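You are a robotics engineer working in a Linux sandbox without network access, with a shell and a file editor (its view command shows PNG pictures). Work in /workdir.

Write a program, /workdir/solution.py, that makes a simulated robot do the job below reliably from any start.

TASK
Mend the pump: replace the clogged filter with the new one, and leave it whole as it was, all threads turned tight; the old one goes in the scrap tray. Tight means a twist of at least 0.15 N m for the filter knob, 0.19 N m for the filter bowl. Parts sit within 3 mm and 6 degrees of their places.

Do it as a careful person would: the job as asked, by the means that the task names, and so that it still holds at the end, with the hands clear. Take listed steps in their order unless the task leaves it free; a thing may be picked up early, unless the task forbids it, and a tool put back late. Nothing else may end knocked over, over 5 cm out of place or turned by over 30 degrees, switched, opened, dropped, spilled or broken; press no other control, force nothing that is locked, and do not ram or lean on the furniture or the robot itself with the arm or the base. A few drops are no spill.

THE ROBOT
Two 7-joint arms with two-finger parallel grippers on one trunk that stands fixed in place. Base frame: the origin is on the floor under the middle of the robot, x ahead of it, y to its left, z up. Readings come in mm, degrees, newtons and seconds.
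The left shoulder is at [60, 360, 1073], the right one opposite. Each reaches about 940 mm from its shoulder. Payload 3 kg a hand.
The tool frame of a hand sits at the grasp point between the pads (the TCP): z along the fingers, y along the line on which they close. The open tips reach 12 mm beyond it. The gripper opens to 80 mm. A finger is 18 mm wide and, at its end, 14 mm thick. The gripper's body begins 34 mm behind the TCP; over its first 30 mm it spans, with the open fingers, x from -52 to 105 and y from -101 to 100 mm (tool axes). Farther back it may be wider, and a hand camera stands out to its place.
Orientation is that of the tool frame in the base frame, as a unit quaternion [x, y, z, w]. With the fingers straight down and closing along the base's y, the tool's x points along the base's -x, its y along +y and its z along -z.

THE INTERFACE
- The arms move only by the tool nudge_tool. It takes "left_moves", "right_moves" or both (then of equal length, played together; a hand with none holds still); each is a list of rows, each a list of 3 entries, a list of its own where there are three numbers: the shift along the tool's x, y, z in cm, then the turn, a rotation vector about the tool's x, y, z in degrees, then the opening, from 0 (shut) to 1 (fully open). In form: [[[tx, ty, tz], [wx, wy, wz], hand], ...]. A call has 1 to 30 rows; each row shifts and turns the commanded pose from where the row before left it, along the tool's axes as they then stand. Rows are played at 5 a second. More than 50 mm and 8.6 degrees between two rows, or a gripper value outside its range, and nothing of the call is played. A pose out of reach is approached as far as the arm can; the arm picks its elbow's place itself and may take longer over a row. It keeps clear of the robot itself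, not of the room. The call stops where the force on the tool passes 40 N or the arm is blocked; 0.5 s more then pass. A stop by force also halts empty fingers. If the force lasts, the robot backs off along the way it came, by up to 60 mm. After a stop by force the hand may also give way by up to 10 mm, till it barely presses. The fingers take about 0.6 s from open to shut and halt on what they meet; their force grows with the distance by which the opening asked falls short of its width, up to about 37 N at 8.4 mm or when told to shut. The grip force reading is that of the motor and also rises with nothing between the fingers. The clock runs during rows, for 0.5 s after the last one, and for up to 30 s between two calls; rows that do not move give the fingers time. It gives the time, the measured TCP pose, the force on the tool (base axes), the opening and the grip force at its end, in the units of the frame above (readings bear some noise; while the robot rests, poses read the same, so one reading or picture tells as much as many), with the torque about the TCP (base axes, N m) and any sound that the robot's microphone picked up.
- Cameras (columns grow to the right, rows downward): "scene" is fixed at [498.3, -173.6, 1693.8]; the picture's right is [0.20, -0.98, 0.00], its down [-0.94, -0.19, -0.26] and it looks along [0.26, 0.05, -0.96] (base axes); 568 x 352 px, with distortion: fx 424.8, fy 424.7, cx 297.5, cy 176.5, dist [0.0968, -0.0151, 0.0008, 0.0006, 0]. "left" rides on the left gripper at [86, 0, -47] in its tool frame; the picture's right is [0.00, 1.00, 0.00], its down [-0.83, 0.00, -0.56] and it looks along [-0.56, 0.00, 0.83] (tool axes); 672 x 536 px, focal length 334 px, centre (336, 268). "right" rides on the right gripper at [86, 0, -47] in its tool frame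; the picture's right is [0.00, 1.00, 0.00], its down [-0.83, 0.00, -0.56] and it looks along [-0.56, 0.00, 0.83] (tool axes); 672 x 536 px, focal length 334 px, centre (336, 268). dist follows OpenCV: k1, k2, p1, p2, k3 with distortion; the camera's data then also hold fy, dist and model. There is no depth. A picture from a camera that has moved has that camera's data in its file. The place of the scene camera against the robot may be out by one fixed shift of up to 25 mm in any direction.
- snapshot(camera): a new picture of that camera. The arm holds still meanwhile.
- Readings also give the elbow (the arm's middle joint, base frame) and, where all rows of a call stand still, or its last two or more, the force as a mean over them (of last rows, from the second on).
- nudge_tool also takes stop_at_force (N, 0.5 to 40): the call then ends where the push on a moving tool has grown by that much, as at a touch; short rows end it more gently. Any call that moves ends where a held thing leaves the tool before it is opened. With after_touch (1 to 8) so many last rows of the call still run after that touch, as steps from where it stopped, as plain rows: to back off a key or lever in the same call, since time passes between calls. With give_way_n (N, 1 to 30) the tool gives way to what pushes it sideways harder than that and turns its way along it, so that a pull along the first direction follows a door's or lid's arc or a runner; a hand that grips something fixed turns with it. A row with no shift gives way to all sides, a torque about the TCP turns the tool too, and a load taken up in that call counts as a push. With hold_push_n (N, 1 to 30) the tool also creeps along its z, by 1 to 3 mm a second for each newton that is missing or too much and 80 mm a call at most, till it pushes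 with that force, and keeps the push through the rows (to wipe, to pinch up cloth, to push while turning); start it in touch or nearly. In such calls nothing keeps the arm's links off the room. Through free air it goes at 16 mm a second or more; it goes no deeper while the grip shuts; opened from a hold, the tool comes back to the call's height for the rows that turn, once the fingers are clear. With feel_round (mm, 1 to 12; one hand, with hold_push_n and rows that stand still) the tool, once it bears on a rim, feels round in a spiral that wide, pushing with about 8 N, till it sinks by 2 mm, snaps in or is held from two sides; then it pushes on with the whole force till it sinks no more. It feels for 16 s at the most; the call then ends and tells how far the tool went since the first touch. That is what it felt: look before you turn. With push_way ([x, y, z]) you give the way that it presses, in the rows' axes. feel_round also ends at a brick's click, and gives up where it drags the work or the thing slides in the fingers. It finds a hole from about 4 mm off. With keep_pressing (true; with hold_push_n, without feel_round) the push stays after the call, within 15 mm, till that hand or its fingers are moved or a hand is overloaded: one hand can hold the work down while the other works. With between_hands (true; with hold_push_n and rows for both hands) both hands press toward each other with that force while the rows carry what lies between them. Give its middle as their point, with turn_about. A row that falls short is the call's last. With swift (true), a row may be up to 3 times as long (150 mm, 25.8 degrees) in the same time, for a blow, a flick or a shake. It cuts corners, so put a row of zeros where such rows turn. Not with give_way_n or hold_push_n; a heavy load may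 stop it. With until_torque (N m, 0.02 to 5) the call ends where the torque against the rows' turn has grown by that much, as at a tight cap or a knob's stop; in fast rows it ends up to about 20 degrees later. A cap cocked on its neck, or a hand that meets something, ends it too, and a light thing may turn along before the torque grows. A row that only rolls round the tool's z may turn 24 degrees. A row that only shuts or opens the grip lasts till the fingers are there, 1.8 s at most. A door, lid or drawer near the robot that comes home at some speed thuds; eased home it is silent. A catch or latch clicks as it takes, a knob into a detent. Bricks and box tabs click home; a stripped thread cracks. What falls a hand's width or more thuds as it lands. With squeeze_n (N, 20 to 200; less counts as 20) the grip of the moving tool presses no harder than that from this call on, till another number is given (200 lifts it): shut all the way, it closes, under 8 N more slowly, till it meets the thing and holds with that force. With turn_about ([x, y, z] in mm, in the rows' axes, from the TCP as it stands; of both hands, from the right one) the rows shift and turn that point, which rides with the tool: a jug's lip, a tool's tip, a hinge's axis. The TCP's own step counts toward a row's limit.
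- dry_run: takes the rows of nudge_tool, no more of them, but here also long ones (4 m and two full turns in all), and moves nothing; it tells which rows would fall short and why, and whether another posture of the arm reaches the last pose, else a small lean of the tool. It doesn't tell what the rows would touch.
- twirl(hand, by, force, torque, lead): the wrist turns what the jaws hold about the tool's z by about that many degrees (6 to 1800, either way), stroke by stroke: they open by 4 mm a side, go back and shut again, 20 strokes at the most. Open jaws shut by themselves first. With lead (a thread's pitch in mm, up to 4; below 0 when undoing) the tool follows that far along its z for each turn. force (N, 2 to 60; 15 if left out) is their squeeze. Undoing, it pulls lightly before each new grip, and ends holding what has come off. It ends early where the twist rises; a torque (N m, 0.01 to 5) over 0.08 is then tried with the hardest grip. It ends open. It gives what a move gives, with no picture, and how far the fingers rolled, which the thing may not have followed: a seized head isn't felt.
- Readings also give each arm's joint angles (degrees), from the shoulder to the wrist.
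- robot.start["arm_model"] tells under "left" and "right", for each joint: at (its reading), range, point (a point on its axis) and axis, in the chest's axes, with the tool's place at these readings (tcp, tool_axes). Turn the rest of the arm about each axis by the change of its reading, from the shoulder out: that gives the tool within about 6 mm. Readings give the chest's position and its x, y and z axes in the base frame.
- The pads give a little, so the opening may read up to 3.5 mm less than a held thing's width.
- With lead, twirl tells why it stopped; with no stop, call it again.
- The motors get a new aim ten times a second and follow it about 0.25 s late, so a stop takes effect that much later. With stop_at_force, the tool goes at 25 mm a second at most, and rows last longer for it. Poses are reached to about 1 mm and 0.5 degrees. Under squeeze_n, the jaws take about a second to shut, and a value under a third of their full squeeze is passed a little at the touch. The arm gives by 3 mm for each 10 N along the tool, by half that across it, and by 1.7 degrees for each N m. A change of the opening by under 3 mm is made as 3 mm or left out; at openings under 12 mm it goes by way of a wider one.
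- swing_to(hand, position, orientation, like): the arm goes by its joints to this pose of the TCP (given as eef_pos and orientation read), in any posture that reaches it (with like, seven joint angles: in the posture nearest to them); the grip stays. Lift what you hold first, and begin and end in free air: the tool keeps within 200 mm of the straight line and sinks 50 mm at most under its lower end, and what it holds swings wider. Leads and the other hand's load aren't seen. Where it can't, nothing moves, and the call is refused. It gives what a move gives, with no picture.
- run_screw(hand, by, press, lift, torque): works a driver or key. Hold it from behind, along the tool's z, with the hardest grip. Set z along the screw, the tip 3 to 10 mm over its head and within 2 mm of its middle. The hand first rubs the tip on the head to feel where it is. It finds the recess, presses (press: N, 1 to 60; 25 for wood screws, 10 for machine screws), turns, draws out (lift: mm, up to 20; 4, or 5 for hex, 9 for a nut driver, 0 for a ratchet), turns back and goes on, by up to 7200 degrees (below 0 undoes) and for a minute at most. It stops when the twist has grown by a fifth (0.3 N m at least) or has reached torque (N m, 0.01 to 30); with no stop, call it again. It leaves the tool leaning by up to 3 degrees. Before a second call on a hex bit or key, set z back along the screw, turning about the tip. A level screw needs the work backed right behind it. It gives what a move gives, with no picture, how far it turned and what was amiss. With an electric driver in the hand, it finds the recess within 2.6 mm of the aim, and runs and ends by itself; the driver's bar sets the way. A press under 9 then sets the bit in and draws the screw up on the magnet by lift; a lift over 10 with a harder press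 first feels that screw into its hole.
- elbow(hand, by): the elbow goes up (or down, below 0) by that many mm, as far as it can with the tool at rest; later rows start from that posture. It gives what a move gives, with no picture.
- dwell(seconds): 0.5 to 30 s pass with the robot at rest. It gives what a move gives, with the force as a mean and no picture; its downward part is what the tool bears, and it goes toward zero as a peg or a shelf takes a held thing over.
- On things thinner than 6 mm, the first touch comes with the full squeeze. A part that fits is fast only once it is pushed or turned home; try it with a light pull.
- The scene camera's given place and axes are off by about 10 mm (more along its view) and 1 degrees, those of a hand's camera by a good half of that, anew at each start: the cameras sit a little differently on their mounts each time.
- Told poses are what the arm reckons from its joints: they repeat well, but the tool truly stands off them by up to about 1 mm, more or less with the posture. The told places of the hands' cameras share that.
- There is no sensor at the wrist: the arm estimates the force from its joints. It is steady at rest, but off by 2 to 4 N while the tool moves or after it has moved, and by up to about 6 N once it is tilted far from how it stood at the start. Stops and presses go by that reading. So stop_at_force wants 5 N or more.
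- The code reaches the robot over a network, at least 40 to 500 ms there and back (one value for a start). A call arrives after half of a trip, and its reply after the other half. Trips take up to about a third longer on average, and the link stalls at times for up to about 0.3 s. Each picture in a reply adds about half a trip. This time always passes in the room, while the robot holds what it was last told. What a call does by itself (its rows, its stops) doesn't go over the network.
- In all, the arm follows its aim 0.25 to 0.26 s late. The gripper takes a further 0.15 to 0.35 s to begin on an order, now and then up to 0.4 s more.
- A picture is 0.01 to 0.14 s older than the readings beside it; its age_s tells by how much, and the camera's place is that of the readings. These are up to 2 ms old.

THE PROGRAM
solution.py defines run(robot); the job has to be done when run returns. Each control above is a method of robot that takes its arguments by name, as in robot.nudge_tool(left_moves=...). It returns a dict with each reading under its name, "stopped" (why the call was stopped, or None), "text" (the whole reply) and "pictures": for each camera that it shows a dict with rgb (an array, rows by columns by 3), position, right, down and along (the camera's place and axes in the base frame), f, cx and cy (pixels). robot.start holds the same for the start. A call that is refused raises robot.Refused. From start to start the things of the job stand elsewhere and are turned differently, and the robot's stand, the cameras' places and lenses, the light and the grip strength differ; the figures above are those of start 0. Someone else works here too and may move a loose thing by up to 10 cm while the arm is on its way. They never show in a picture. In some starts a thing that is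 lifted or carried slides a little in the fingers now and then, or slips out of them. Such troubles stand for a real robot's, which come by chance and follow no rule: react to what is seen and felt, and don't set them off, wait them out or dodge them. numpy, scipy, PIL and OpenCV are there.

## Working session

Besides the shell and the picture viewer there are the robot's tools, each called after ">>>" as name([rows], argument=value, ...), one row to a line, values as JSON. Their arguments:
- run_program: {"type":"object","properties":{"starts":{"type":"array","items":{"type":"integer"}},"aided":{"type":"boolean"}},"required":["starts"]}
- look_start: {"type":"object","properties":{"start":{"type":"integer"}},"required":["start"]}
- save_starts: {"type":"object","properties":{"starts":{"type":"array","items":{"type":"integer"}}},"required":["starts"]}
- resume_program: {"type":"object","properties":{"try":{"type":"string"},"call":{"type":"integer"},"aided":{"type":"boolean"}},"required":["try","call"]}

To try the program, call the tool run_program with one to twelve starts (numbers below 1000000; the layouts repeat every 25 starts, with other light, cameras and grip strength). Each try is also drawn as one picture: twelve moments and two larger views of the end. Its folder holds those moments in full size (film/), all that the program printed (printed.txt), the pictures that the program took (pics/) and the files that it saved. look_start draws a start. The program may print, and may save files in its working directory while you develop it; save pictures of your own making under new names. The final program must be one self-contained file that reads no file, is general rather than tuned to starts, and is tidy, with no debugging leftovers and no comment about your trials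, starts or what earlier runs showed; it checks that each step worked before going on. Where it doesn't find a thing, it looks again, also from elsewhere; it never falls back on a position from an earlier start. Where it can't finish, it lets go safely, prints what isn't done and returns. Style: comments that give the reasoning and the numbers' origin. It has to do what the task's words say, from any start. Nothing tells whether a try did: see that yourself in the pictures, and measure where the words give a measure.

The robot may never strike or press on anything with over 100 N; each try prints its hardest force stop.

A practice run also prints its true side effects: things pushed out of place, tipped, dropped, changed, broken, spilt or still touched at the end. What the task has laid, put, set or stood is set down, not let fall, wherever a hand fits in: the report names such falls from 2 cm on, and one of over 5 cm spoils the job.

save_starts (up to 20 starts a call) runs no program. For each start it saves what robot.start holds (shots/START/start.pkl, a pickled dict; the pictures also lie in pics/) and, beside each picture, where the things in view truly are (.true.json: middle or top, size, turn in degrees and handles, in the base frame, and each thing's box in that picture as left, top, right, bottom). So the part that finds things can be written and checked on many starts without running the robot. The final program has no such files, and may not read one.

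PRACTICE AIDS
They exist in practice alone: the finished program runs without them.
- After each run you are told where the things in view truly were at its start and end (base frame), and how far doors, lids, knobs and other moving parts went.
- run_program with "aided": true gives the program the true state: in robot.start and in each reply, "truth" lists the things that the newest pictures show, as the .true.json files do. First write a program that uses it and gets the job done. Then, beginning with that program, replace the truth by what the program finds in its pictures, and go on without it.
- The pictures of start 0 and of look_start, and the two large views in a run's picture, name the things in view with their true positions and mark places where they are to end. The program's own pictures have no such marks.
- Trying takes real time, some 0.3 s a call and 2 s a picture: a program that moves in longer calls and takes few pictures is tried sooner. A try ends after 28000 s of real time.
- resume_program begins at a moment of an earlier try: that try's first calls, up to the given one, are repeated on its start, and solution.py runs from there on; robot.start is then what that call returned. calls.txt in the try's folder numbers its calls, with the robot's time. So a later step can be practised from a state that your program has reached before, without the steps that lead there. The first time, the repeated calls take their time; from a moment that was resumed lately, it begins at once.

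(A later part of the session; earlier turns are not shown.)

View /tmp/m0.png

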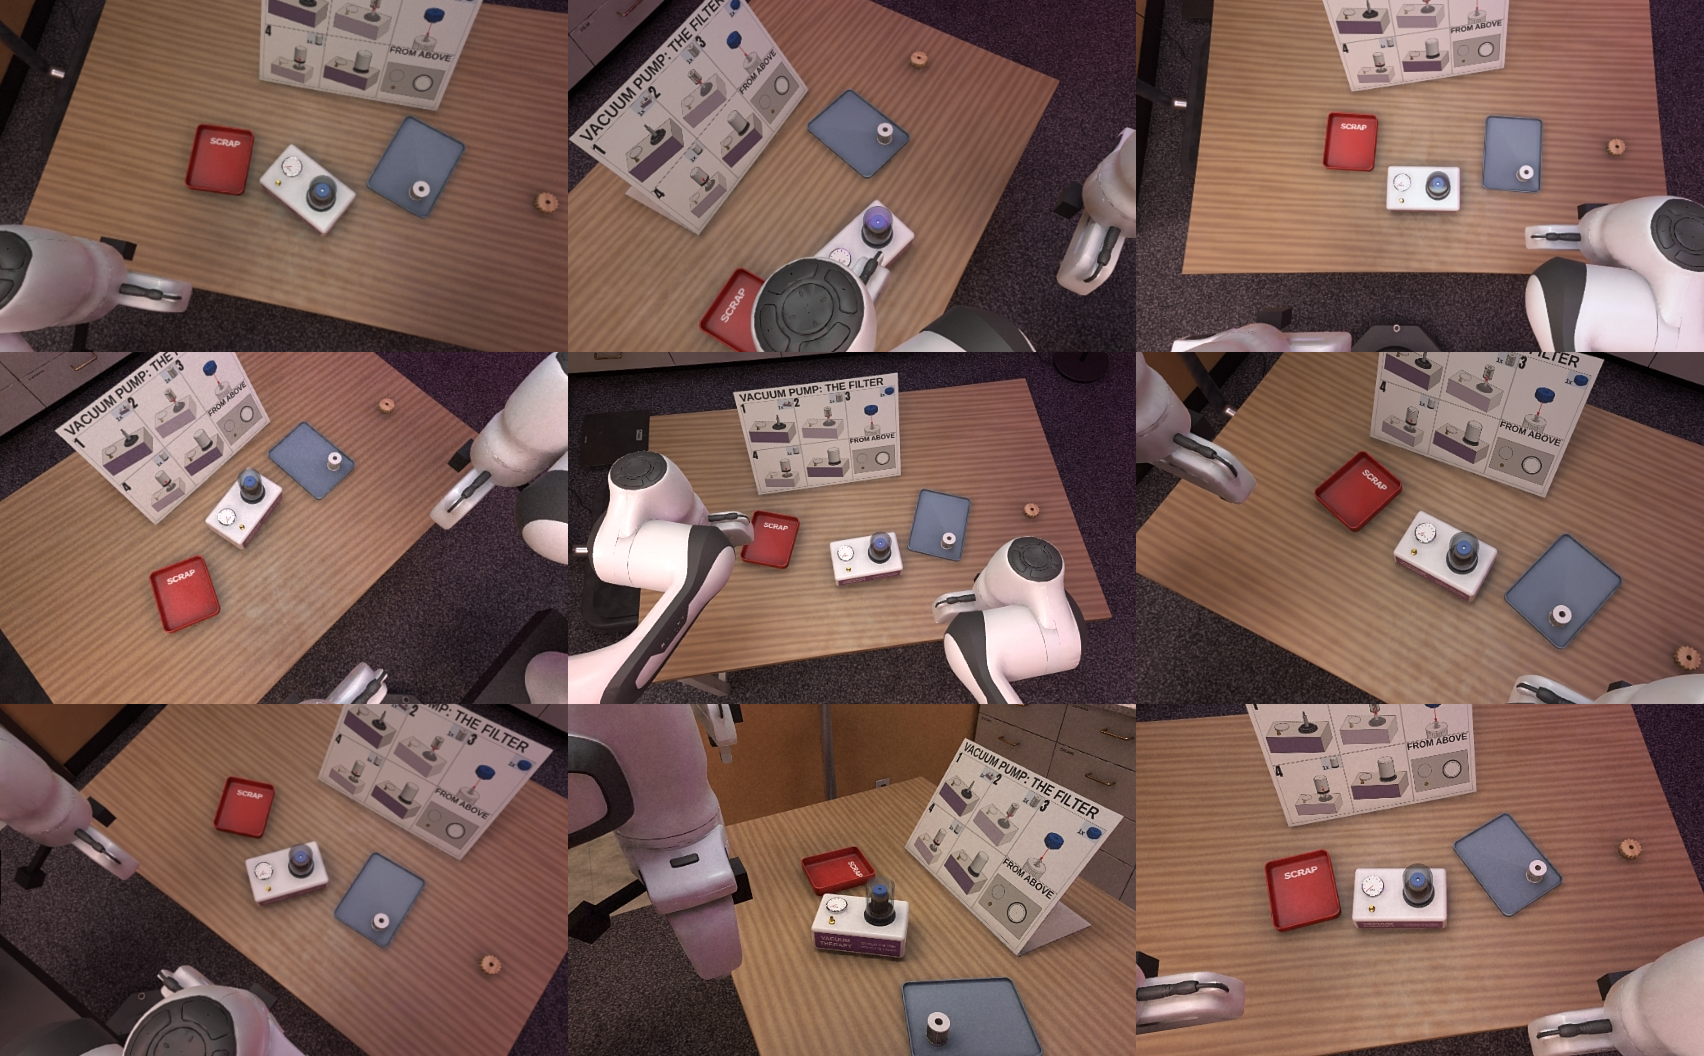

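View /tmp/m1.png

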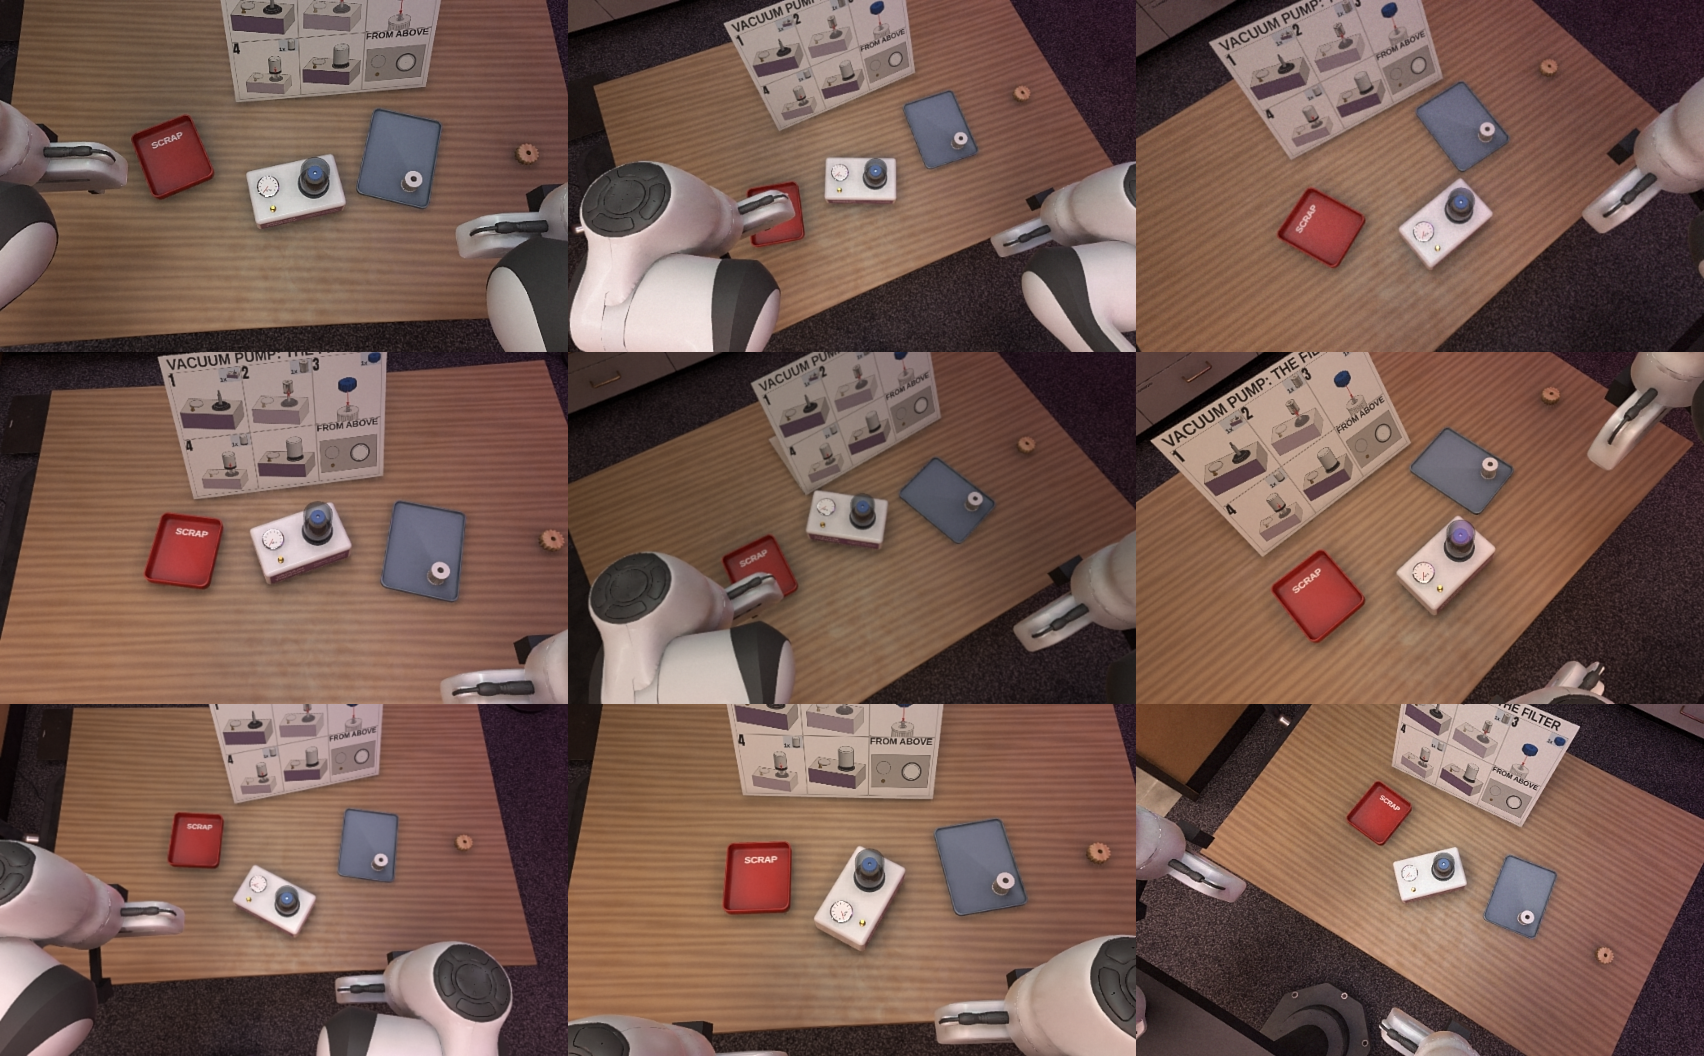

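View /tmp/m2.png

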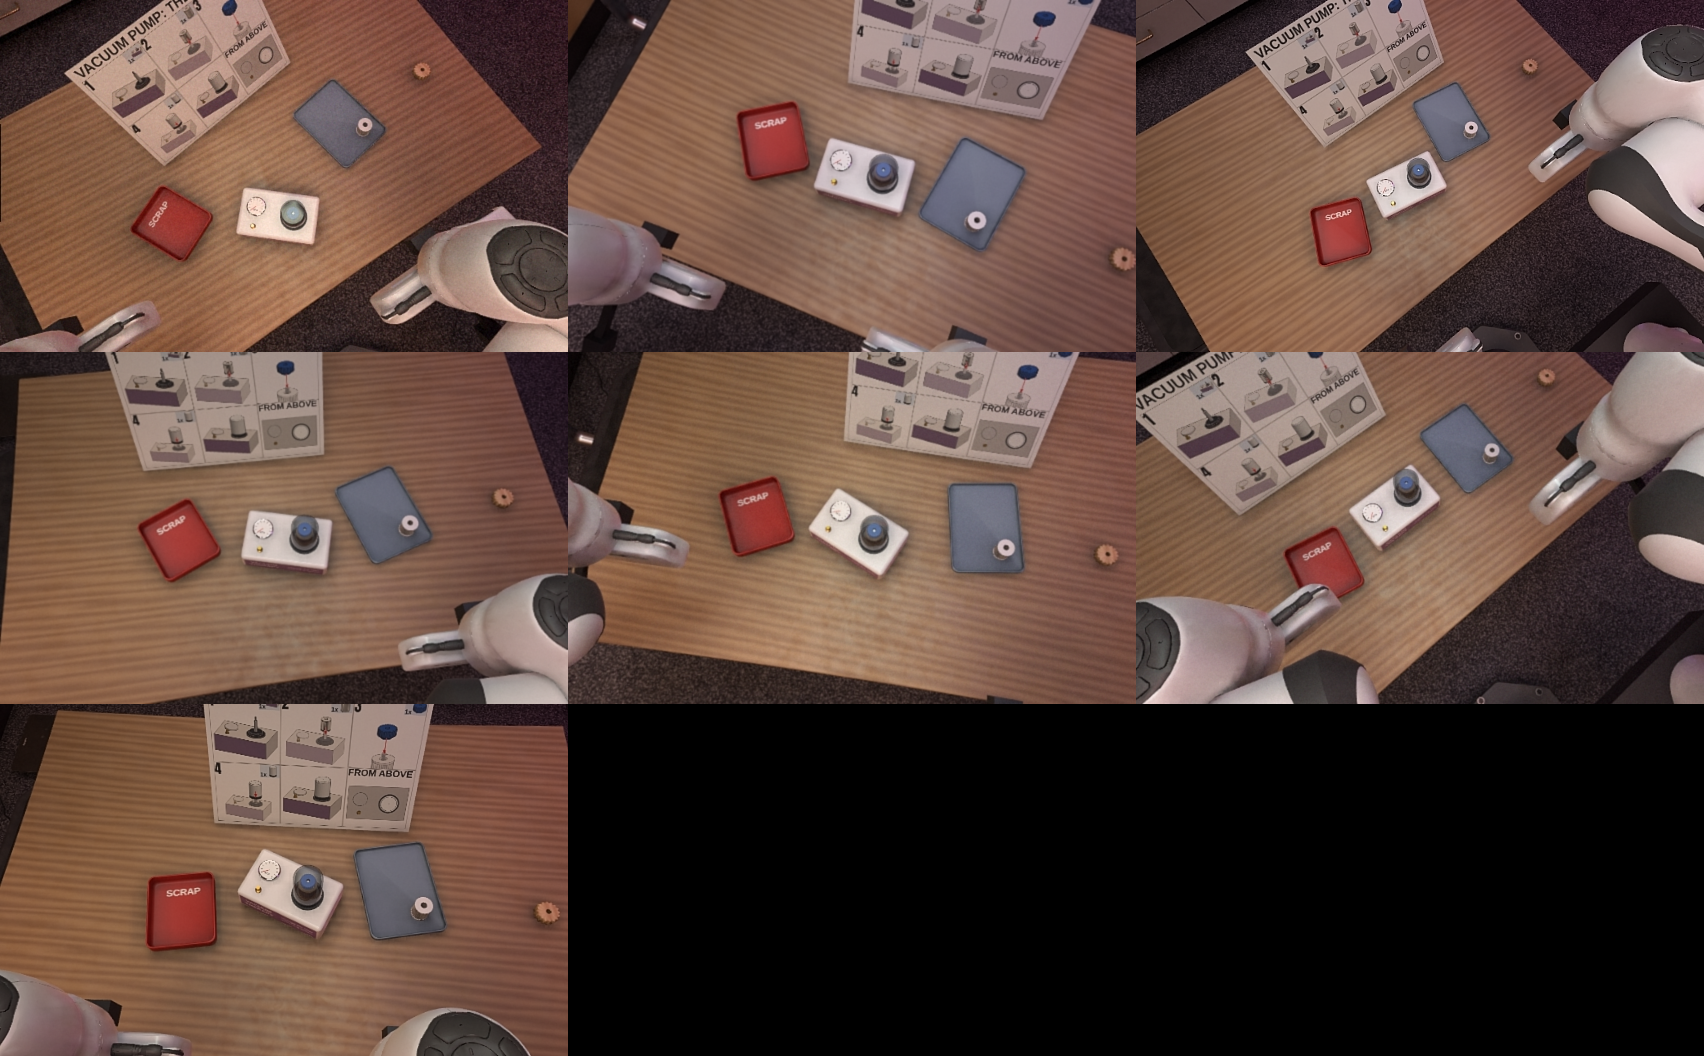

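```bash
mkdir -p /workdir/dev && cd /workdir && cat > dev/lib0.py <<'EOF'
import numpy as np, cv2, pickle
from scipy.spatial.transform import Rotation as Rot

DOWN = np.diag([-1.0, 1.0, -1.0])
def down(yaw=0.0, pitch=0.0):
    return Rot.from_euler('z', yaw, degrees=True).as_matrix() @ DOWN @ Rot.from_euler('y', pitch, degrees=True).as_matrix()

class Arm:
    def __init__(s, robot, side, st):
        s.r, s.side, s.st = robot, side, st
        s.grip = 1.0 if st['last'][side+'_width']>78 else 0.0
    def g(s, k): return s.st['last'][s.side+'_'+k]
    @property
    def p(s): return np.array(s.g('eef_pos'), float)
    @property
    def R(s): return Rot.from_quat(s.g('orientation')).as_matrix()
    def call(s, name, tag='', **kw):
        rep = getattr(s.r, name)(**kw)
        if s.side+'_eef_pos' in rep: s.st['last'] = rep
        s.st['n']=s.st.get('n',0)+1
        if 'truth' in rep and rep['truth']: s.st['truth']=rep['truth']
        print(f"[{s.st['n']}] {name} {tag} t={rep.get('clock')} p={s.g('eef_pos')} q={s.g('orientation')} F={s.g('wrist_force')} T={s.g('torque')} w={s.g('width')} gf={s.g('grasp_force')} q7={s.g('joint angles')[6]} stop={rep.get('stopped')} pics={list(rep.get('pictures',{}))}")
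        extra=[l for l in rep['text'].split('\n') if not l.startswith(('left_','right_','clock','chest'))]
        if extra: print('      ', ' | '.join(extra)[:600])
        return rep
    def rows(s, rows, tag='', **kw):
        return s.call('nudge_tool', tag, **{s.side+'_moves': rows}, **kw)
    def path(s, wps, step=30.0, turn=8.0):
        p, R = s.p, s.R
        rows = []
        for (p1, R1) in wps:
            p1 = np.array(p1, float)
            R1 = R if R1 is None else R1
            rv = Rot.from_matrix(R.T @ R1).as_rotvec(degrees=True)
            n = max(1, int(np.ceil(max(np.linalg.norm(p1-p)/step, np.linalg.norm(rv)/turn))))
            dR = Rot.from_rotvec(rv/n, degrees=True).as_matrix()
            for i in range(n):
                rows.append([list(map(float, R.T @ (p1-p)/n/10)), list(map(float, rv/n)), s.grip])
                R = R @ dR
            p = p1
        return rows
    def go(s, p, R=None, step=30.0, tag='', **kw):
        rows = s.path([(p, R)], step)
        for i in range(0, len(rows), 30):
            rep = s.rows(rows[i:i+30], tag, **kw)
            if rep['stopped']: break
        return rep
    def hand(s, v, n=1, **kw):
        s.grip = v
        return s.rows([[[0,0,0],[0,0,0],v]]*n, 'hand', **kw)
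    def snap(s, cam=None):
        rep = s.call('snapshot', camera=cam or s.side)
        return rep['pictures'][cam or s.side]
def truth(st, name):
    t = st['truth']
    if isinstance(t, dict): t = t.get('things', t)
    for x in t:
        if x['name']==name: return x
EOF
cat > dev/e1.py <<'EOF'
def run(robot):
    st={'last':robot.start,'truth':robot.start['truth']}
    print(robot.start['truth'])
    a=Arm(robot,'right',st)
    b=np.array(truth(st,'filter bowl')['centre']); f=np.array(truth(st,'filter')['centre'])
    rep=a.go([b[0]-40,b[1],1020],down())
    print(rep['text']); print(rep.keys())
    rep=a.call('snapshot',camera='right'); print(rep['text']); print(rep.keys())
    a.go([b[0]+40,b[1],1000],down(0,-25)); a.snap()
    a.go([b[0]+40,b[1],1000],down(0,25)); a.snap()
    a.go([b[0],b[1],930],down()); a.snap()
    a.go([b[0]-70,b[1],900],down()); a.snap()
    a.go([b[0]-70,b[1],950],down())
    a.go([f[0],f[1],950],down())
    a.go([f[0],f[1],830],down()); a.snap()
    a.go([f[0],f[1],950],down())
EOF
cat dev/lib0.py dev/e1.py > solution.py
```

```text
(no output)
```

>>> run_program(starts=[0], aided=true)

```text
start 0: the program ran to its end; ended at 20 s after 15 calls; force stops 0; side effects: none; picture: runs/003_start0/film.png
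truly, at the start (base frame, mm): vacuum therapy pump middle [723.0, -132.0, 802.0], turned -118.0 degrees; filter middle [770.0, -367.0, 764.0], turned -110.0 degrees; filter knob middle [706.0, -163.0, 861.0], turned -118.0 degrees; filter bowl middle [706.0, -163.0, 844.0], turned -118.0 degrees; clogged filter middle [706.0, -163.0, 834.0], turned -118.0 degrees; scrap top [759.0, 73.0, 744.0], turned -87.0 degrees; scrap tray middle [759.0, 73.0, 754.0], turned -87.0 degrees
truly, at the end (base frame, mm): vacuum therapy pump middle [723.0, -132.0, 802.0], turned -118.0 degrees; filter middle [770.0, -367.0, 764.0], turned -110.0 degrees; filter knob middle [706.0, -163.0, 861.0], turned -118.0 degrees; filter bowl middle [706.0, -163.0, 844.0], turned -118.0 degrees; clogged filter middle [706.0, -163.0, 834.0], turned -118.0 degrees; scrap top [759.0, 73.0, 744.0], turned -87.0 degrees; spares tray middle [832.0, -358.0, 746.0], turned -110.0 degrees; ribbed pale wheel middle [800.0, -630.0, 750.0], turned 9.0 degrees; leaflet middle [1069.0, -177.0, 873.0], turned -90.0 degrees; scrap tray middle [759.0, 73.0, 754.0], turned -87.0 degrees
7=30.4 stop=None pics=['right']
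       taken
[5] nudge_tool  t=7.5 p=[745.8, -163.2, 999.7] q=[0.0, 0.983, 0.001, -0.185] F=[1.0, -1.8, -0.1] T=[0.2, 0.06, 0.05] w=80.1 gf=0.1 q7=17.3 stop=None pics=[]
       right hand out of reach, approached as far as the arm can: row 7 (row 7: the arm is stretched; short by 0.0 mm and 4.0 degrees) | right joints allow a turn about the tool's z of: [100.0, -230.0]
[6] snapshot  t=None p=[745.8, -163.2, 999.7] q=[0.0, 0.983, 0.001, -0.185] F=[1.0, -1.8, -0.1] T=[0.2, 0.06, 0.05] w=80.1 gf=0.1 q7=17.3 stop=None pics=['right']
       taken
[7] nudge_tool  t=9.8 p=[706.2, -163.3, 930.0] q=[0.003, 1.0, 0.002, 0.001] F=[-0.1, -1.1, 2.0] T=[0.13, -0.09, -0.09] w=80.1 gf=0.1 q7=22.5 stop=None pics=[]
       right joints allow a turn about the tool's z of: [110.0, -250.0]
[8] snapshot  t=None p=[706.2, -163.3, 930.0] q=[0.003, 1.0, 0.002, 0.001] F=[-0.1, -1.1, 2.0] T=[0.13, -0.09, -0.09] w=80.1 gf=0.1 q7=22.5 stop=None pics=['right']
       taken
[9] nudge_tool  t=11.8 p=[635.7, -163.7, 899.8] q=[-0.001, 1.0, -0.001, 0.001] F=[0.7, -2.3, 0.0] T=[0.26, 0.01, 0.0] w=80.1 gf=0.0 q7=24.5 stop=None pics=[]
       right joints allow a turn about the tool's z of: [100.0, -260.0]
[10] snapshot  t=None p=[635.7, -163.7, 899.8] q=[-0.001, 1.0, -0.001, 0.001] F=[0.7, -2.3, 0.0] T=[0.26, 0.01, 0.0] w=80.1 gf=0.0 q7=24.5 stop=None pics=['right']
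       taken
[11] nudge_tool  t=13.4 p=[636.2, -162.2, 949.3] q=[-0.001, 1.0, -0.001, -0.003] F=[-0.8, -1.5, -1.1] T=[0.2, -0.24, -0.06] w=80.1 gf=0.0 q7=23.3 stop=None pics=[]
       right joints allow a turn about the tool's z of: [100.0, -260.0]
[12] nudge_tool  t=16.0 p=[769.3, -367.3, 951.0] q=[-0.002, 1.0, 0.001, -0.001] F=[0.0, -0.9, 0.1] T=[0.01, 0.01, -0.01] w=80.1 gf=0.0 q7=2.4 stop=None pics=[]
       right joints allow a turn about the tool's z of: [130.0, -230.0]
[13] nudge_tool  t=17.8 p=[770.9, -367.4, 830.6] q=[0.003, 1.0, -0.004, 0.004] F=[0.1, -1.5, 0.1] T=[0.2, -0.11, 0.0] w=80.1 gf=0.2 q7=4.9 stop=None pics=[]
       right joints allow a turn about the tool's z of: [140.0, -230.0]
[14] snapshot  t=None p=[770.9, -367.4, 830.6] q=[0.003, 1.0, -0.004, 0.004] F=[0.1, -1.5, 0.1] T=[0.2, -0.11, 0.0] w=80.1 gf=0.2 q7=4.9 stop=None pics=['right']
       taken
[15] nudge_tool  t=19.9 p=[770.4, -367.7, 949.8] q=[-0.002, 1.0, 0.0, 0.001] F=[-0.5, -0.9, -0.6] T=[0.16, -0.19, -0.09] w=80.1 gf=0.0 q7=3.0 stop=None pics=[]
       right joints allow a turn about the tool's z of: [130.0, -230.0]
```

```bash
cd /workdir && ls -R runs/003_start0 | head -50; head -c 4500 runs/003_start0/printed.txt; cat runs/003_start0/calls.txt | cut -c1-200; cd runs/003_start0/pics; python3 -c "
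import cv2,glob,numpy as np
f=sorted(glob.glob('*_right.png'));print(f)
ims=[cv2.imread(i) for i in f][-6:]
cv2.imwrite('/tmp/m.png',np.vstack([np.hstack(ims[:3]),np.hstack(ims[3:])]))"
```

```text
runs/003_start0:
calls.txt
film
film.png
pics
printed.txt
solution.py

runs/003_start0/film:
00_0s.png
01_0s.png
02_8s.png
03_8s.png
04_8s.png
05_13s.png
06_13s.png
07_20s.png
08_20s.png
09_20s.png
10_20s.png
11_20s.png

runs/003_start0/pics:
000_left.json
000_left.png
000_right.json
000_right.png
000_scene.json
000_scene.png
002_right.json
002_right.png
004_right.json
004_right.png
007_right.json
007_right.png
009_right.json
009_right.png
011_right.json
011_right.png
016_right.json
016_right.png
[{'name': 'vacuum therapy pump', 'centre': [723.0, -132.0, 802.0], 'size': [180.0, 110.0, 124.0], 'yaw': -118.0, 'tilt': 0, 'foot_top_z': [740.0, 864.0]}, {'name': 'filter', 'centre': [770.0, -367.0, 764.0], 'size': [34.0, 32.0, 40.0], 'yaw': -110.0, 'tilt': 0, 'foot_top_z': [744.0, 784.0]}, {'name': 'filter knob', 'centre': [706.0, -163.0, 861.0], 'size': [28.0, 27.0, 15.0], 'yaw': -118.0, 'tilt': 0, 'foot_top_z': [854.0, 869.0]}, {'name': 'filter bowl', 'centre': [706.0, -163.0, 844.0], 'size': [55.0, 55.0, 75.0], 'yaw': -118.0, 'tilt': 0, 'foot_top_z': [806.0, 881.0]}, {'name': 'clogged filter', 'centre': [706.0, -163.0, 834.0], 'size': [34.0, 32.0, 40.0], 'yaw': -118.0, 'tilt': 0, 'foot_top_z': [814.0, 854.0]}, {'name': 'scrap', 'top': [759.0, 73.0, 744.0], 'size': [124.0, 144.0], 'yaw': -87.0}, {'name': 'scrap tray', 'centre': [759.0, 73.0, 754.0], 'size': [130.0, 150.0, 28.0], 'yaw': -87.0, 'tilt': 0, 'foot_top_z': [740.0, 768.0]}]
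[1] nudge_tool  t=2.7 p=[665.8, -162.6, 1020.0] q=[0.0, 1.0, -0.001, -0.002] F=[-0.3, -0.7, -0.2] T=[0.05, -0.09, -0.05] w=80.1 gf=0.1 q7=20.8 stop=None pics=[]
       right joints allow a turn about the tool's z of: [100.0, -260.0]
clock: 2.7
left_eef_pos: [478.5, 79.1, 1049.9]
left_orientation: [0.0, 1.0, 0.0, 0.001]
left_wrist_force: [0.4, 0.1, 0.5]
left_torque: [-0.03, 0.07, 0.03]
left_width: 80.1
left_grasp_force: 0.1
left_joint angles: [29.1, -6.1, 4.7, 128.9, 0.6, 57.1, 33.4]
left_elbow: [98.9, 331.1, 1396.2]
right_eef_pos: [665.8, -162.6, 1020.0]
right_orientation: [0.0, 1.0, -0.001, -0.002]
right_wrist_force: [-0.3, -0.7, -0.2]
right_torque: [0.05, -0.09, -0.05]
right_width: 80.1
right_grasp_force: 0.1
right_joint angles: [7.5, 18.4, 11.7, 102.0, -4.3, 60.2, 20.8]
right_elbow: [233.0, -319.9, 1347.0]
right joints allow a turn about the tool's z of: [100.0, -260.0]
chest position: [-0.4, 0.2, 1073.0]
chest axes: [[1.0, 0.0001, 0.0002], [-0.0001, 1.0, 0.0001], [-0.0002, -0.0001, 1.0]]
dict_keys(['stopped', 'text', 'clock', 'left_eef_pos', 'left_orientation', 'left_wrist_force', 'left_torque', 'left_width', 'left_grasp_force', 'left_joint angles', 'left_elbow', 'right_eef_pos', 'right_orientation', 'right_wrist_force', 'right_torque', 'right_width', 'right_grasp_force', 'right_joint angles', 'right_elbow', "right joints allow a turn about the tool's z of", 'chest position', 'chest axes', 'truth', 'pictures'])
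[2] snapshot  t=None p=[665.8, -162.6, 1020.0] q=[0.0, 1.0, -0.001, -0.002] F=[-0.3, -0.7, -0.2] T=[0.05, -0.09, -0.05] w=80.1 gf=0.1 q7=20.8 stop=None pics=['right']
       taken
taken
dict_keys(['stopped', 'text', 'taken', 'truth', 'pictures'])
[3] nudge_tool  t=4.7 p=[746.1, -163.0, 1000.8] q=[-0.002, 0.976, 0.001, 0.217] F=[-1.6, -1.1, 1.1] T=[0.18, -0.18, -0.05] w=80.1 gf=0.0 q7=30.4 stop=None pics=[]
       right joints allow a turn about the tool's z of: [130.0, -260.0]
[4] snapshot  t=None p=[746.1, -163.0, 1000.8] q=[-0.002, 0.976, 0.001, 0.217] F=[-1.6, -1.1, 1.1] T=[0.18, -0.18, -0.05] w=80.1 gf=0.0 q7=30.4 stop=None pics=['right']
       taken
[5] nudge_tool  t=7.5 p=[745.8, -163.2, 999.7] q=[0.0, 0.983, 0.001, -0.185] F=[1.0, -1.8, -0.1] T=[0.2, 0.06, 0.05] w=80.1 gf=0.1 q7=17.3 stop=None pics=[]
       right hand out of reach, approached as far as the arm can: row 7 (row 7: the arm is stretched; short by 0.0 mm and 4.0 degrees) | right joints allow a turn about the tool's z of: [100.0, -230.0]
[6] snapshot  t=None p=[745.8, -163.2, 999.7] q=[0.0, 0.983, 0.001, -0.185] F=[1.0, -1.8, -0.1] T=[0.2, 0.06, 0.05] w=80.1 gf=0.1 q7=17.3 stop=None pics=['right']
       taken
[7] nudge_tool  t=9.8 p=[706.2, -163.3, 930.0] q=[0.003, 1.0, 0.002, 0.001] F=[-0.1, -1.1, 2.0] T=[0.13, -0.09, -0.09] w=80.1 gf=0.1 q7=22.5 stop=None pics=[]
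       right joints allow a turn about the tool's z of: [110.0, -250.0]
[8] snapshot  t=None p=[706.2, -163.3, 930.0] q=[0.003, 1.0, 0.002, 0.001] F=[-0.1, -1.1, 2.0] T=[0.13, -0.09, -0.09] w=80.1 gf=0.1 q7=22.5 stop=None pics=['right']
       taken
[9] nudge_tool  t=11.8 p=[635.7, -163.7, 899.8] q=[-0.001, 1.0, -0.001, 0.001] F=[0.7, -2.3, 0.0] T=[0.26, 0.01, 0.0] w=80.1 gf=0.0 q7=24.5 stop=None pics=[]
       right joints allow a turn about the tool's z of: [100.0, -260.0]
[10] snapshot  t=None p=[635.7, -163.7, 899.8] q=[-0.001, 1.0, -0.001, 0.001] F=[0.7, -2.3, 0.0] T=[0.26, 0.01, 0.0] w=80.1 gf=0.0 q7=24.5 stop=None pics=['right']
       taken
[11] nudge_tool  t=13.4 p=[636.2, -162.2, 949.3] q=[-0.001, 1.0, -0.001, -0.003] F=[-0.8, -1.51 2.7 s nudge_tool
2 3.0 s snapshot
3 4.7 s nudge_tool
4 5.0 s snapshot
5 7.5 s nudge_tool
6 7.8 s snapshot
7 9.8 s nudge_tool
8 10.1 s snapshot
9 11.8 s nudge_tool
10 12.1 s snapshot
11 13.4 s nudge_tool
12 16.0 s nudge_tool
13 17.8 s nudge_tool
14 18.0 s snapshot
15 19.9 s nudge_tool
['000_right.png', '002_right.png', '004_right.png', '007_right.png', '009_right.png', '011_right.png', '016_right.png']
```

View /tmp/m.png

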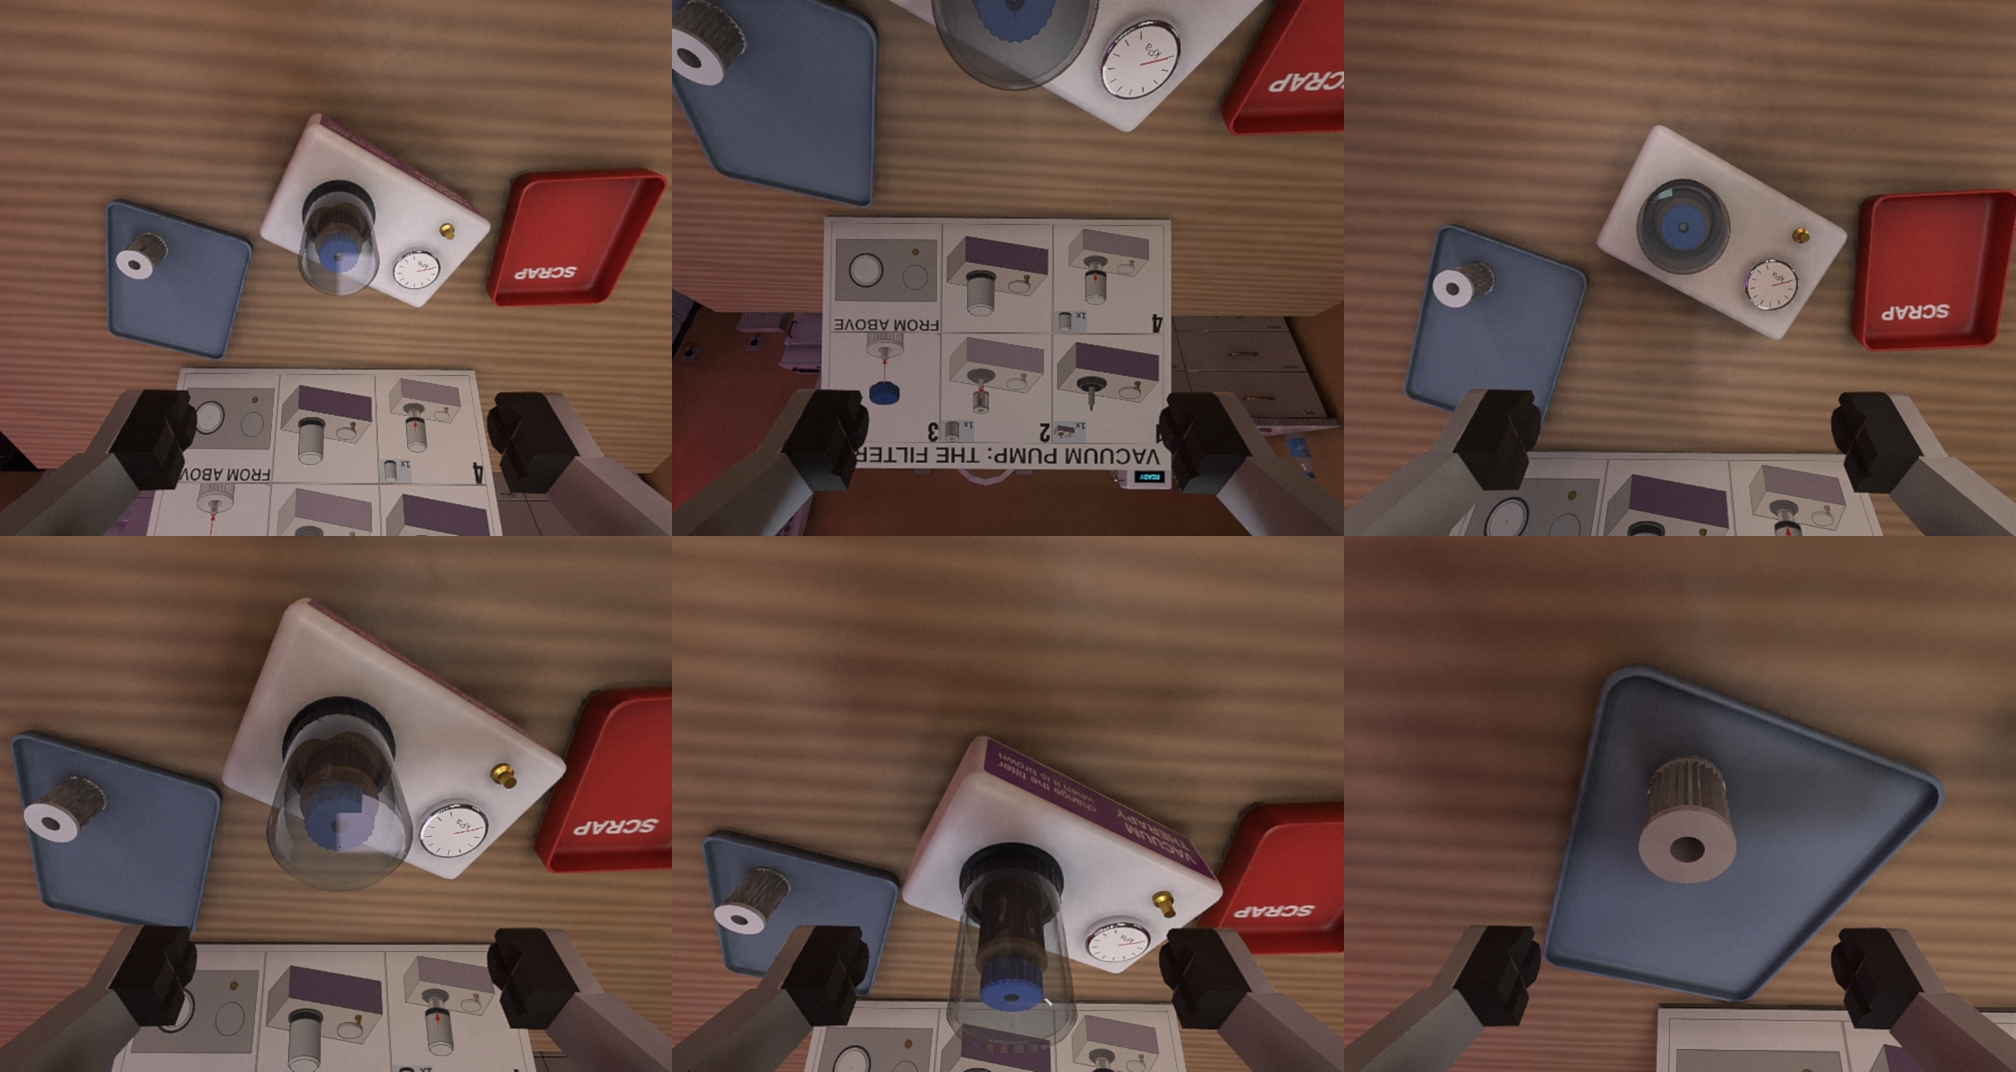

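```bash
cd /workdir && python3 - <<'EOF'
s=open('dev/lib0.py').read()
s=s.replace("""not l.startswith(('left_','right_','clock','chest'))""","""not l.startswith(('left_','right_','clock','chest','taken')) and 'joints allow' not in l""")
s=s.replace("""        print(f"[{s.st['n']}] {name}""","""        if name!='snapshot': print(f"[{s.st['n']}] {name}""").replace(""" pics={list(rep.get('pictures',{}))}""","")
s+='''
def show(st,*names):
    for n in names:
        t=truth(st,n)
        print('     TRUE',n,t and (t['centre'],t['yaw'],t['tilt'],t['foot_top_z']))
'''
open('dev/lib0.py','w').write(s)
EOF
cat > dev/e2.py <<'EOF'
def run(robot):
    st={'last':robot.start,'truth':robot.start['truth']}
    a=Arm(robot,'right',st)
    b=np.array(truth(st,'filter bowl')['centre']); f=np.array(truth(st,'filter')['centre'])
    a.go([b[0],b[1],950],down())
    a.rows([[[0,0,0],[0,0,0],1.0]]*2)
    a.go([b[0],b[1],950],down())
    a.go([b[0],b[1],950],down())
    a.go([b[0],b[1],862],down(),step=15); a.snap()
    a.go([b[0],b[1],862],down(),step=15)
    a.hand(0.0); a.snap(); show(st,'filter bowl','vacuum therapy pump')
    for i in range(8):
        a.rows([[[0,0,0],[0,0,-5],0.0]]*3)
        a.snap(); show(st,'filter bowl','vacuum therapy pump')
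    a.call('twirl',hand='right',by=-360,force=20,lead=-3)
    a.snap(); show(st,'filter bowl','vacuum therapy pump')
    a.call('twirl',hand='right',by=-720,force=20,lead=-3)
    a.snap(); show(st,'filter bowl','vacuum therapy pump')
EOF
cat dev/lib0.py dev/e2.py > solution.py
```

```text
(no output)
```

>>> run_program(starts=[0], aided=true)

```text
start 0: the program ran to its end; ended at 88 s after 29 calls; force stops 0; side effects: vf bowl is still touched; picture: runs/004_start0/film.png
truly, at the start (base frame, mm): vacuum therapy pump middle [723.0, -132.0, 802.0], turned -118.0 degrees; filter middle [770.0, -367.0, 764.0], turned -110.0 degrees; filter knob middle [706.0, -163.0, 861.0], turned -118.0 degrees; filter bowl middle [706.0, -163.0, 844.0], turned -118.0 degrees; clogged filter middle [706.0, -163.0, 834.0], turned -118.0 degrees; scrap top [759.0, 73.0, 744.0], turned -87.0 degrees; scrap tray middle [759.0, 73.0, 754.0], turned -87.0 degrees
truly, at the end (base frame, mm): vacuum therapy pump middle [723.0, -132.0, 802.0], turned -118.0 degrees; filter middle [770.0, -367.0, 764.0], turned -110.0 degrees; filter knob middle [706.0, -163.0, 861.0], turned -118.0 degrees; filter bowl middle [706.0, -164.0, 855.0], turned -69.0 degrees; clogged filter middle [706.0, -163.0, 834.0], turned -118.0 degrees; scrap top [759.0, 73.0, 744.0], turned -87.0 degrees; spares tray middle [832.0, -358.0, 746.0], turned -110.0 degrees; scrap tray middle [759.0, 73.0, 754.0], turned -87.0 degrees; leaflet middle [1069.0, -177.0, 873.0], turned -90.0 degrees
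op=None
     TRUE filter bowl ([706.0, -163.0, 844.0], -74.0, 0, [806.0, 881.0])
     TRUE vacuum therapy pump ([723.0, -132.0, 802.0], -118.0, 0, [740.0, 864.0])
[16] nudge_tool  t=20.3 p=[705.8, -163.8, 862.9] q=[-0.501, 0.866, -0.001, 0.0] F=[0.1, -4.1, 0.3] T=[0.19, -0.21, -0.01] w=54.6 gf=36.8 q7=-33.5 stop=None
     TRUE filter bowl ([706.0, -163.0, 844.0], -59.0, 0, [807.0, 882.0])
     TRUE vacuum therapy pump ([723.0, -132.0, 802.0], -118.0, 0, [740.0, 864.0])
[18] nudge_tool  t=22.1 p=[705.8, -163.7, 863.0] q=[-0.611, 0.792, -0.001, 0.0] F=[-1.5, -4.3, 2.5] T=[0.12, -0.25, -0.01] w=54.6 gf=36.4 q7=-47.3 stop=None
     TRUE filter bowl ([706.0, -163.0, 844.0], -43.0, 0, [807.0, 882.0])
     TRUE vacuum therapy pump ([723.0, -132.0, 802.0], -118.0, 0, [740.0, 864.0])
[20] nudge_tool  t=23.9 p=[705.9, -163.7, 863.2] q=[0.708, -0.706, 0.0, 0.0] F=[-1.8, -3.3, 2.2] T=[0.06, -0.18, -0.14] w=54.6 gf=36.8 q7=-60.9 stop=None
     TRUE filter bowl ([706.0, -163.0, 844.0], -29.0, 0, [807.0, 882.0])
     TRUE vacuum therapy pump ([723.0, -132.0, 802.0], -118.0, 0, [740.0, 864.0])
[22] nudge_tool  t=25.7 p=[706.0, -163.7, 863.3] q=[0.795, -0.607, 0.0, 0.0] F=[0.7, -3.1, 1.6] T=[-0.01, -0.02, 0.0] w=54.6 gf=36.9 q7=-74.7 stop=None
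     TRUE filter bowl ([706.0, -163.0, 844.0], -14.0, 0, [807.0, 882.0])
     TRUE vacuum therapy pump ([723.0, -132.0, 802.0], -118.0, 0, [740.0, 864.0])
[24] nudge_tool  t=27.5 p=[706.1, -163.6, 863.4] q=[0.868, -0.497, 0.0, 0.0] F=[-0.3, -3.6, 3.0] T=[0.16, -0.21, -0.13] w=54.6 gf=37.8 q7=-88.5 stop=None
     TRUE filter bowl ([706.0, -163.0, 845.0], 2.0, 0, [807.0, 882.0])
     TRUE vacuum therapy pump ([723.0, -132.0, 802.0], -118.0, 0, [740.0, 864.0])
[26] twirl  t=64.6 p=[705.8, -163.4, 866.1] q=[0.868, -0.497, 0.0, 0.002] F=[1.6, -1.2, 0.5] T=[0.18, 0.11, -0.13] w=69.6 gf=0.0 q7=-90.2 stop=None
       fingers rolled: -360.0 | strokes: 4
     TRUE filter bowl ([706.0, -163.0, 848.0], 1.0, 0, [810.0, 885.0])
     TRUE vacuum therapy pump ([723.0, -132.0, 802.0], -118.0, 0, [740.0, 864.0])
[28] twirl  t=87.5 p=[706.3, -163.7, 873.3] q=[0.904, 0.427, 0.001, 0.001] F=[0.2, -0.2, -2.0] T=[-0.11, -0.01, 0.02] w=54.6 gf=18.9 q7=-192.1 stop=it has come off its thread and is still held
       fingers rolled: -290.0 | strokes: 3 | stopped: it has come off its thread and is still held
     TRUE filter bowl ([706.0, -164.0, 855.0], -69.0, 0, [817.0, 893.0])
     TRUE vacuum therapy pump ([723.0, -132.0, 802.0], -118.0, 0, [740.0, 864.0])
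```

```bash
cd /workdir && cat $(ls -d runs/* | tail -1)/printed.txt
```

```text
[1] nudge_tool  t=3.8 p=[705.5, -162.7, 949.2] q=[0.0, 1.0, 0.0, 0.0] F=[-0.3, -0.9, 0.6] T=[0.14, -0.14, -0.03] w=80.1 gf=0.0 q7=20.5 stop=None
[2] nudge_tool  t=5.0 p=[705.5, -162.7, 949.3] q=[0.0, 1.0, 0.0, 0.0] F=[-0.2, -0.8, 0.5] T=[0.13, -0.14, -0.03] w=80.1 gf=0.1 q7=20.5 stop=None
[3] nudge_tool  t=6.8 p=[705.6, -162.7, 950.5] q=[0.0, 1.0, 0.0, 0.0] F=[0.0, -0.6, 0.0] T=[0.11, -0.07, -0.02] w=80.1 gf=0.0 q7=20.5 stop=None
[4] nudge_tool  t=7.8 p=[706.5, -162.5, 948.9] q=[0.001, 1.0, 0.0, 0.0] F=[-0.3, -0.9, 0.3] T=[0.17, -0.11, -0.03] w=80.1 gf=0.0 q7=20.5 stop=None
[5] nudge_tool  t=9.7 p=[706.0, -163.8, 862.0] q=[0.0, 1.0, 0.0, 0.0] F=[-0.7, -1.3, 1.6] T=[0.06, -0.13, -0.03] w=80.1 gf=0.0 q7=21.2 stop=None
[7] nudge_tool  t=11.2 p=[705.6, -162.8, 862.2] q=[0.001, 1.0, 0.0, 0.0] F=[-0.3, -1.8, 1.3] T=[0.11, -0.12, -0.05] w=80.1 gf=0.1 q7=21.4 stop=None
[8] nudge_tool hand t=13.1 p=[705.6, -163.5, 862.4] q=[-0.004, 1.0, -0.001, 0.0] F=[-0.6, -2.0, 0.9] T=[0.09, -0.13, -0.06] w=54.6 gf=37.8 q7=21.0 stop=None
     TRUE filter bowl ([706.0, -163.0, 844.0], -118.0, 0, [806.0, 881.0])
     TRUE vacuum therapy pump ([723.0, -132.0, 802.0], -118.0, 0, [740.0, 864.0])
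[10] nudge_tool  t=14.8 p=[705.7, -163.6, 862.5] q=[-0.129, 0.992, -0.001, 0.0] F=[0.0, -3.0, 0.8] T=[0.11, 0.0, -0.09] w=54.6 gf=37.1 q7=7.9 stop=None
     TRUE filter bowl ([706.0, -163.0, 844.0], -104.0, 0, [806.0, 881.0])
     TRUE vacuum therapy pump ([723.0, -132.0, 802.0], -118.0, 0, [740.0, 864.0])
[12] nudge_tool  t=16.6 p=[705.7, -163.6, 862.7] q=[-0.262, 0.965, -0.001, 0.0] F=[-0.8, -4.5, 1.0] T=[0.12, -0.15, -0.03] w=54.6 gf=37.2 q7=-6.3 stop=None
     TRUE filter bowl ([706.0, -163.0, 844.0], -88.0, 0, [806.0, 881.0])
     TRUE vacuum therapy pump ([723.0, -132.0, 802.0], -118.0, 0, [740.0, 864.0])
[14] nudge_tool  t=18.5 p=[705.7, -163.7, 862.8] q=[-0.383, 0.924, -0.001, 0.0] F=[-0.6, -4.7, 0.9] T=[0.31, -0.1, 0.05] w=54.6 gf=37.0 q7=-19.7 stop=None
     TRUE filter bowl ([706.0, -163.0, 844.0], -74.0, 0, [806.0, 881.0])
     TRUE vacuum therapy pump ([723.0, -132.0, 802.0], -118.0, 0, [740.0, 864.0])
[16] nudge_tool  t=20.3 p=[705.8, -163.8, 862.9] q=[-0.501, 0.866, -0.001, 0.0] F=[0.1, -4.1, 0.3] T=[0.19, -0.21, -0.01] w=54.6 gf=36.8 q7=-33.5 stop=None
     TRUE filter bowl ([706.0, -163.0, 844.0], -59.0, 0, [807.0, 882.0])
     TRUE vacuum therapy pump ([723.0, -132.0, 802.0], -118.0, 0, [740.0, 864.0])
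[18] nudge_tool  t=22.1 p=[705.8, -163.7, 863.0] q=[-0.611, 0.792, -0.001, 0.0] F=[-1.5, -4.3, 2.5] T=[0.12, -0.25, -0.01] w=54.6 gf=36.4 q7=-47.3 stop=None
     TRUE filter bowl ([706.0, -163.0, 844.0], -43.0, 0, [807.0, 882.0])
     TRUE vacuum therapy pump ([723.0, -132.0, 802.0], -118.0, 0, [740.0, 864.0])
[20] nudge_tool  t=23.9 p=[705.9, -163.7, 863.2] q=[0.708, -0.706, 0.0, 0.0] F=[-1.8, -3.3, 2.2] T=[0.06, -0.18, -0.14] w=54.6 gf=36.8 q7=-60.9 stop=None
     TRUE filter bowl ([706.0, -163.0, 844.0], -29.0, 0, [807.0, 882.0])
     TRUE vacuum therapy pump ([723.0, -132.0, 802.0], -118.0, 0, [740.0, 864.0])
[22] nudge_tool  t=25.7 p=[706.0, -163.7, 863.3] q=[0.795, -0.607, 0.0, 0.0] F=[0.7, -3.1, 1.6] T=[-0.01, -0.02, 0.0] w=54.6 gf=36.9 q7=-74.7 stop=None
     TRUE filter bowl ([706.0, -163.0, 844.0], -14.0, 0, [807.0, 882.0])
     TRUE vacuum therapy pump ([723.0, -132.0, 802.0], -118.0, 0, [740.0, 864.0])
[24] nudge_tool  t=27.5 p=[706.1, -163.6, 863.4] q=[0.868, -0.497, 0.0, 0.0] F=[-0.3, -3.6, 3.0] T=[0.16, -0.21, -0.13] w=54.6 gf=37.8 q7=-88.5 stop=None
     TRUE filter bowl ([706.0, -163.0, 845.0], 2.0, 0, [807.0, 882.0])
     TRUE vacuum therapy pump ([723.0, -132.0, 802.0], -118.0, 0, [740.0, 864.0])
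[26] twirl  t=64.6 p=[705.8, -163.4, 866.1] q=[0.868, -0.497, 0.0, 0.002] F=[1.6, -1.2, 0.5] T=[0.18, 0.11, -0.13] w=69.6 gf=0.0 q7=-90.2 stop=None
       fingers rolled: -360.0 | strokes: 4
     TRUE filter bowl ([706.0, -163.0, 848.0], 1.0, 0, [810.0, 885.0])
     TRUE vacuum therapy pump ([723.0, -132.0, 802.0], -118.0, 0, [740.0, 864.0])
[28] twirl  t=87.5 p=[706.3, -163.7, 873.3] q=[0.904, 0.427, 0.001, 0.001] F=[0.2, -0.2, -2.0] T=[-0.11, -0.01, 0.02] w=54.6 gf=18.9 q7=-192.1 stop=it has come off its thread and is still held
       fingers rolled: -290.0 | strokes: 3 | stopped: it has come off its thread and is still held
     TRUE filter bowl ([706.0, -164.0, 855.0], -69.0, 0, [817.0, 893.0])
     TRUE vacuum therapy pump ([723.0, -132.0, 802.0], -118.0, 0, [740.0, 864.0])
```

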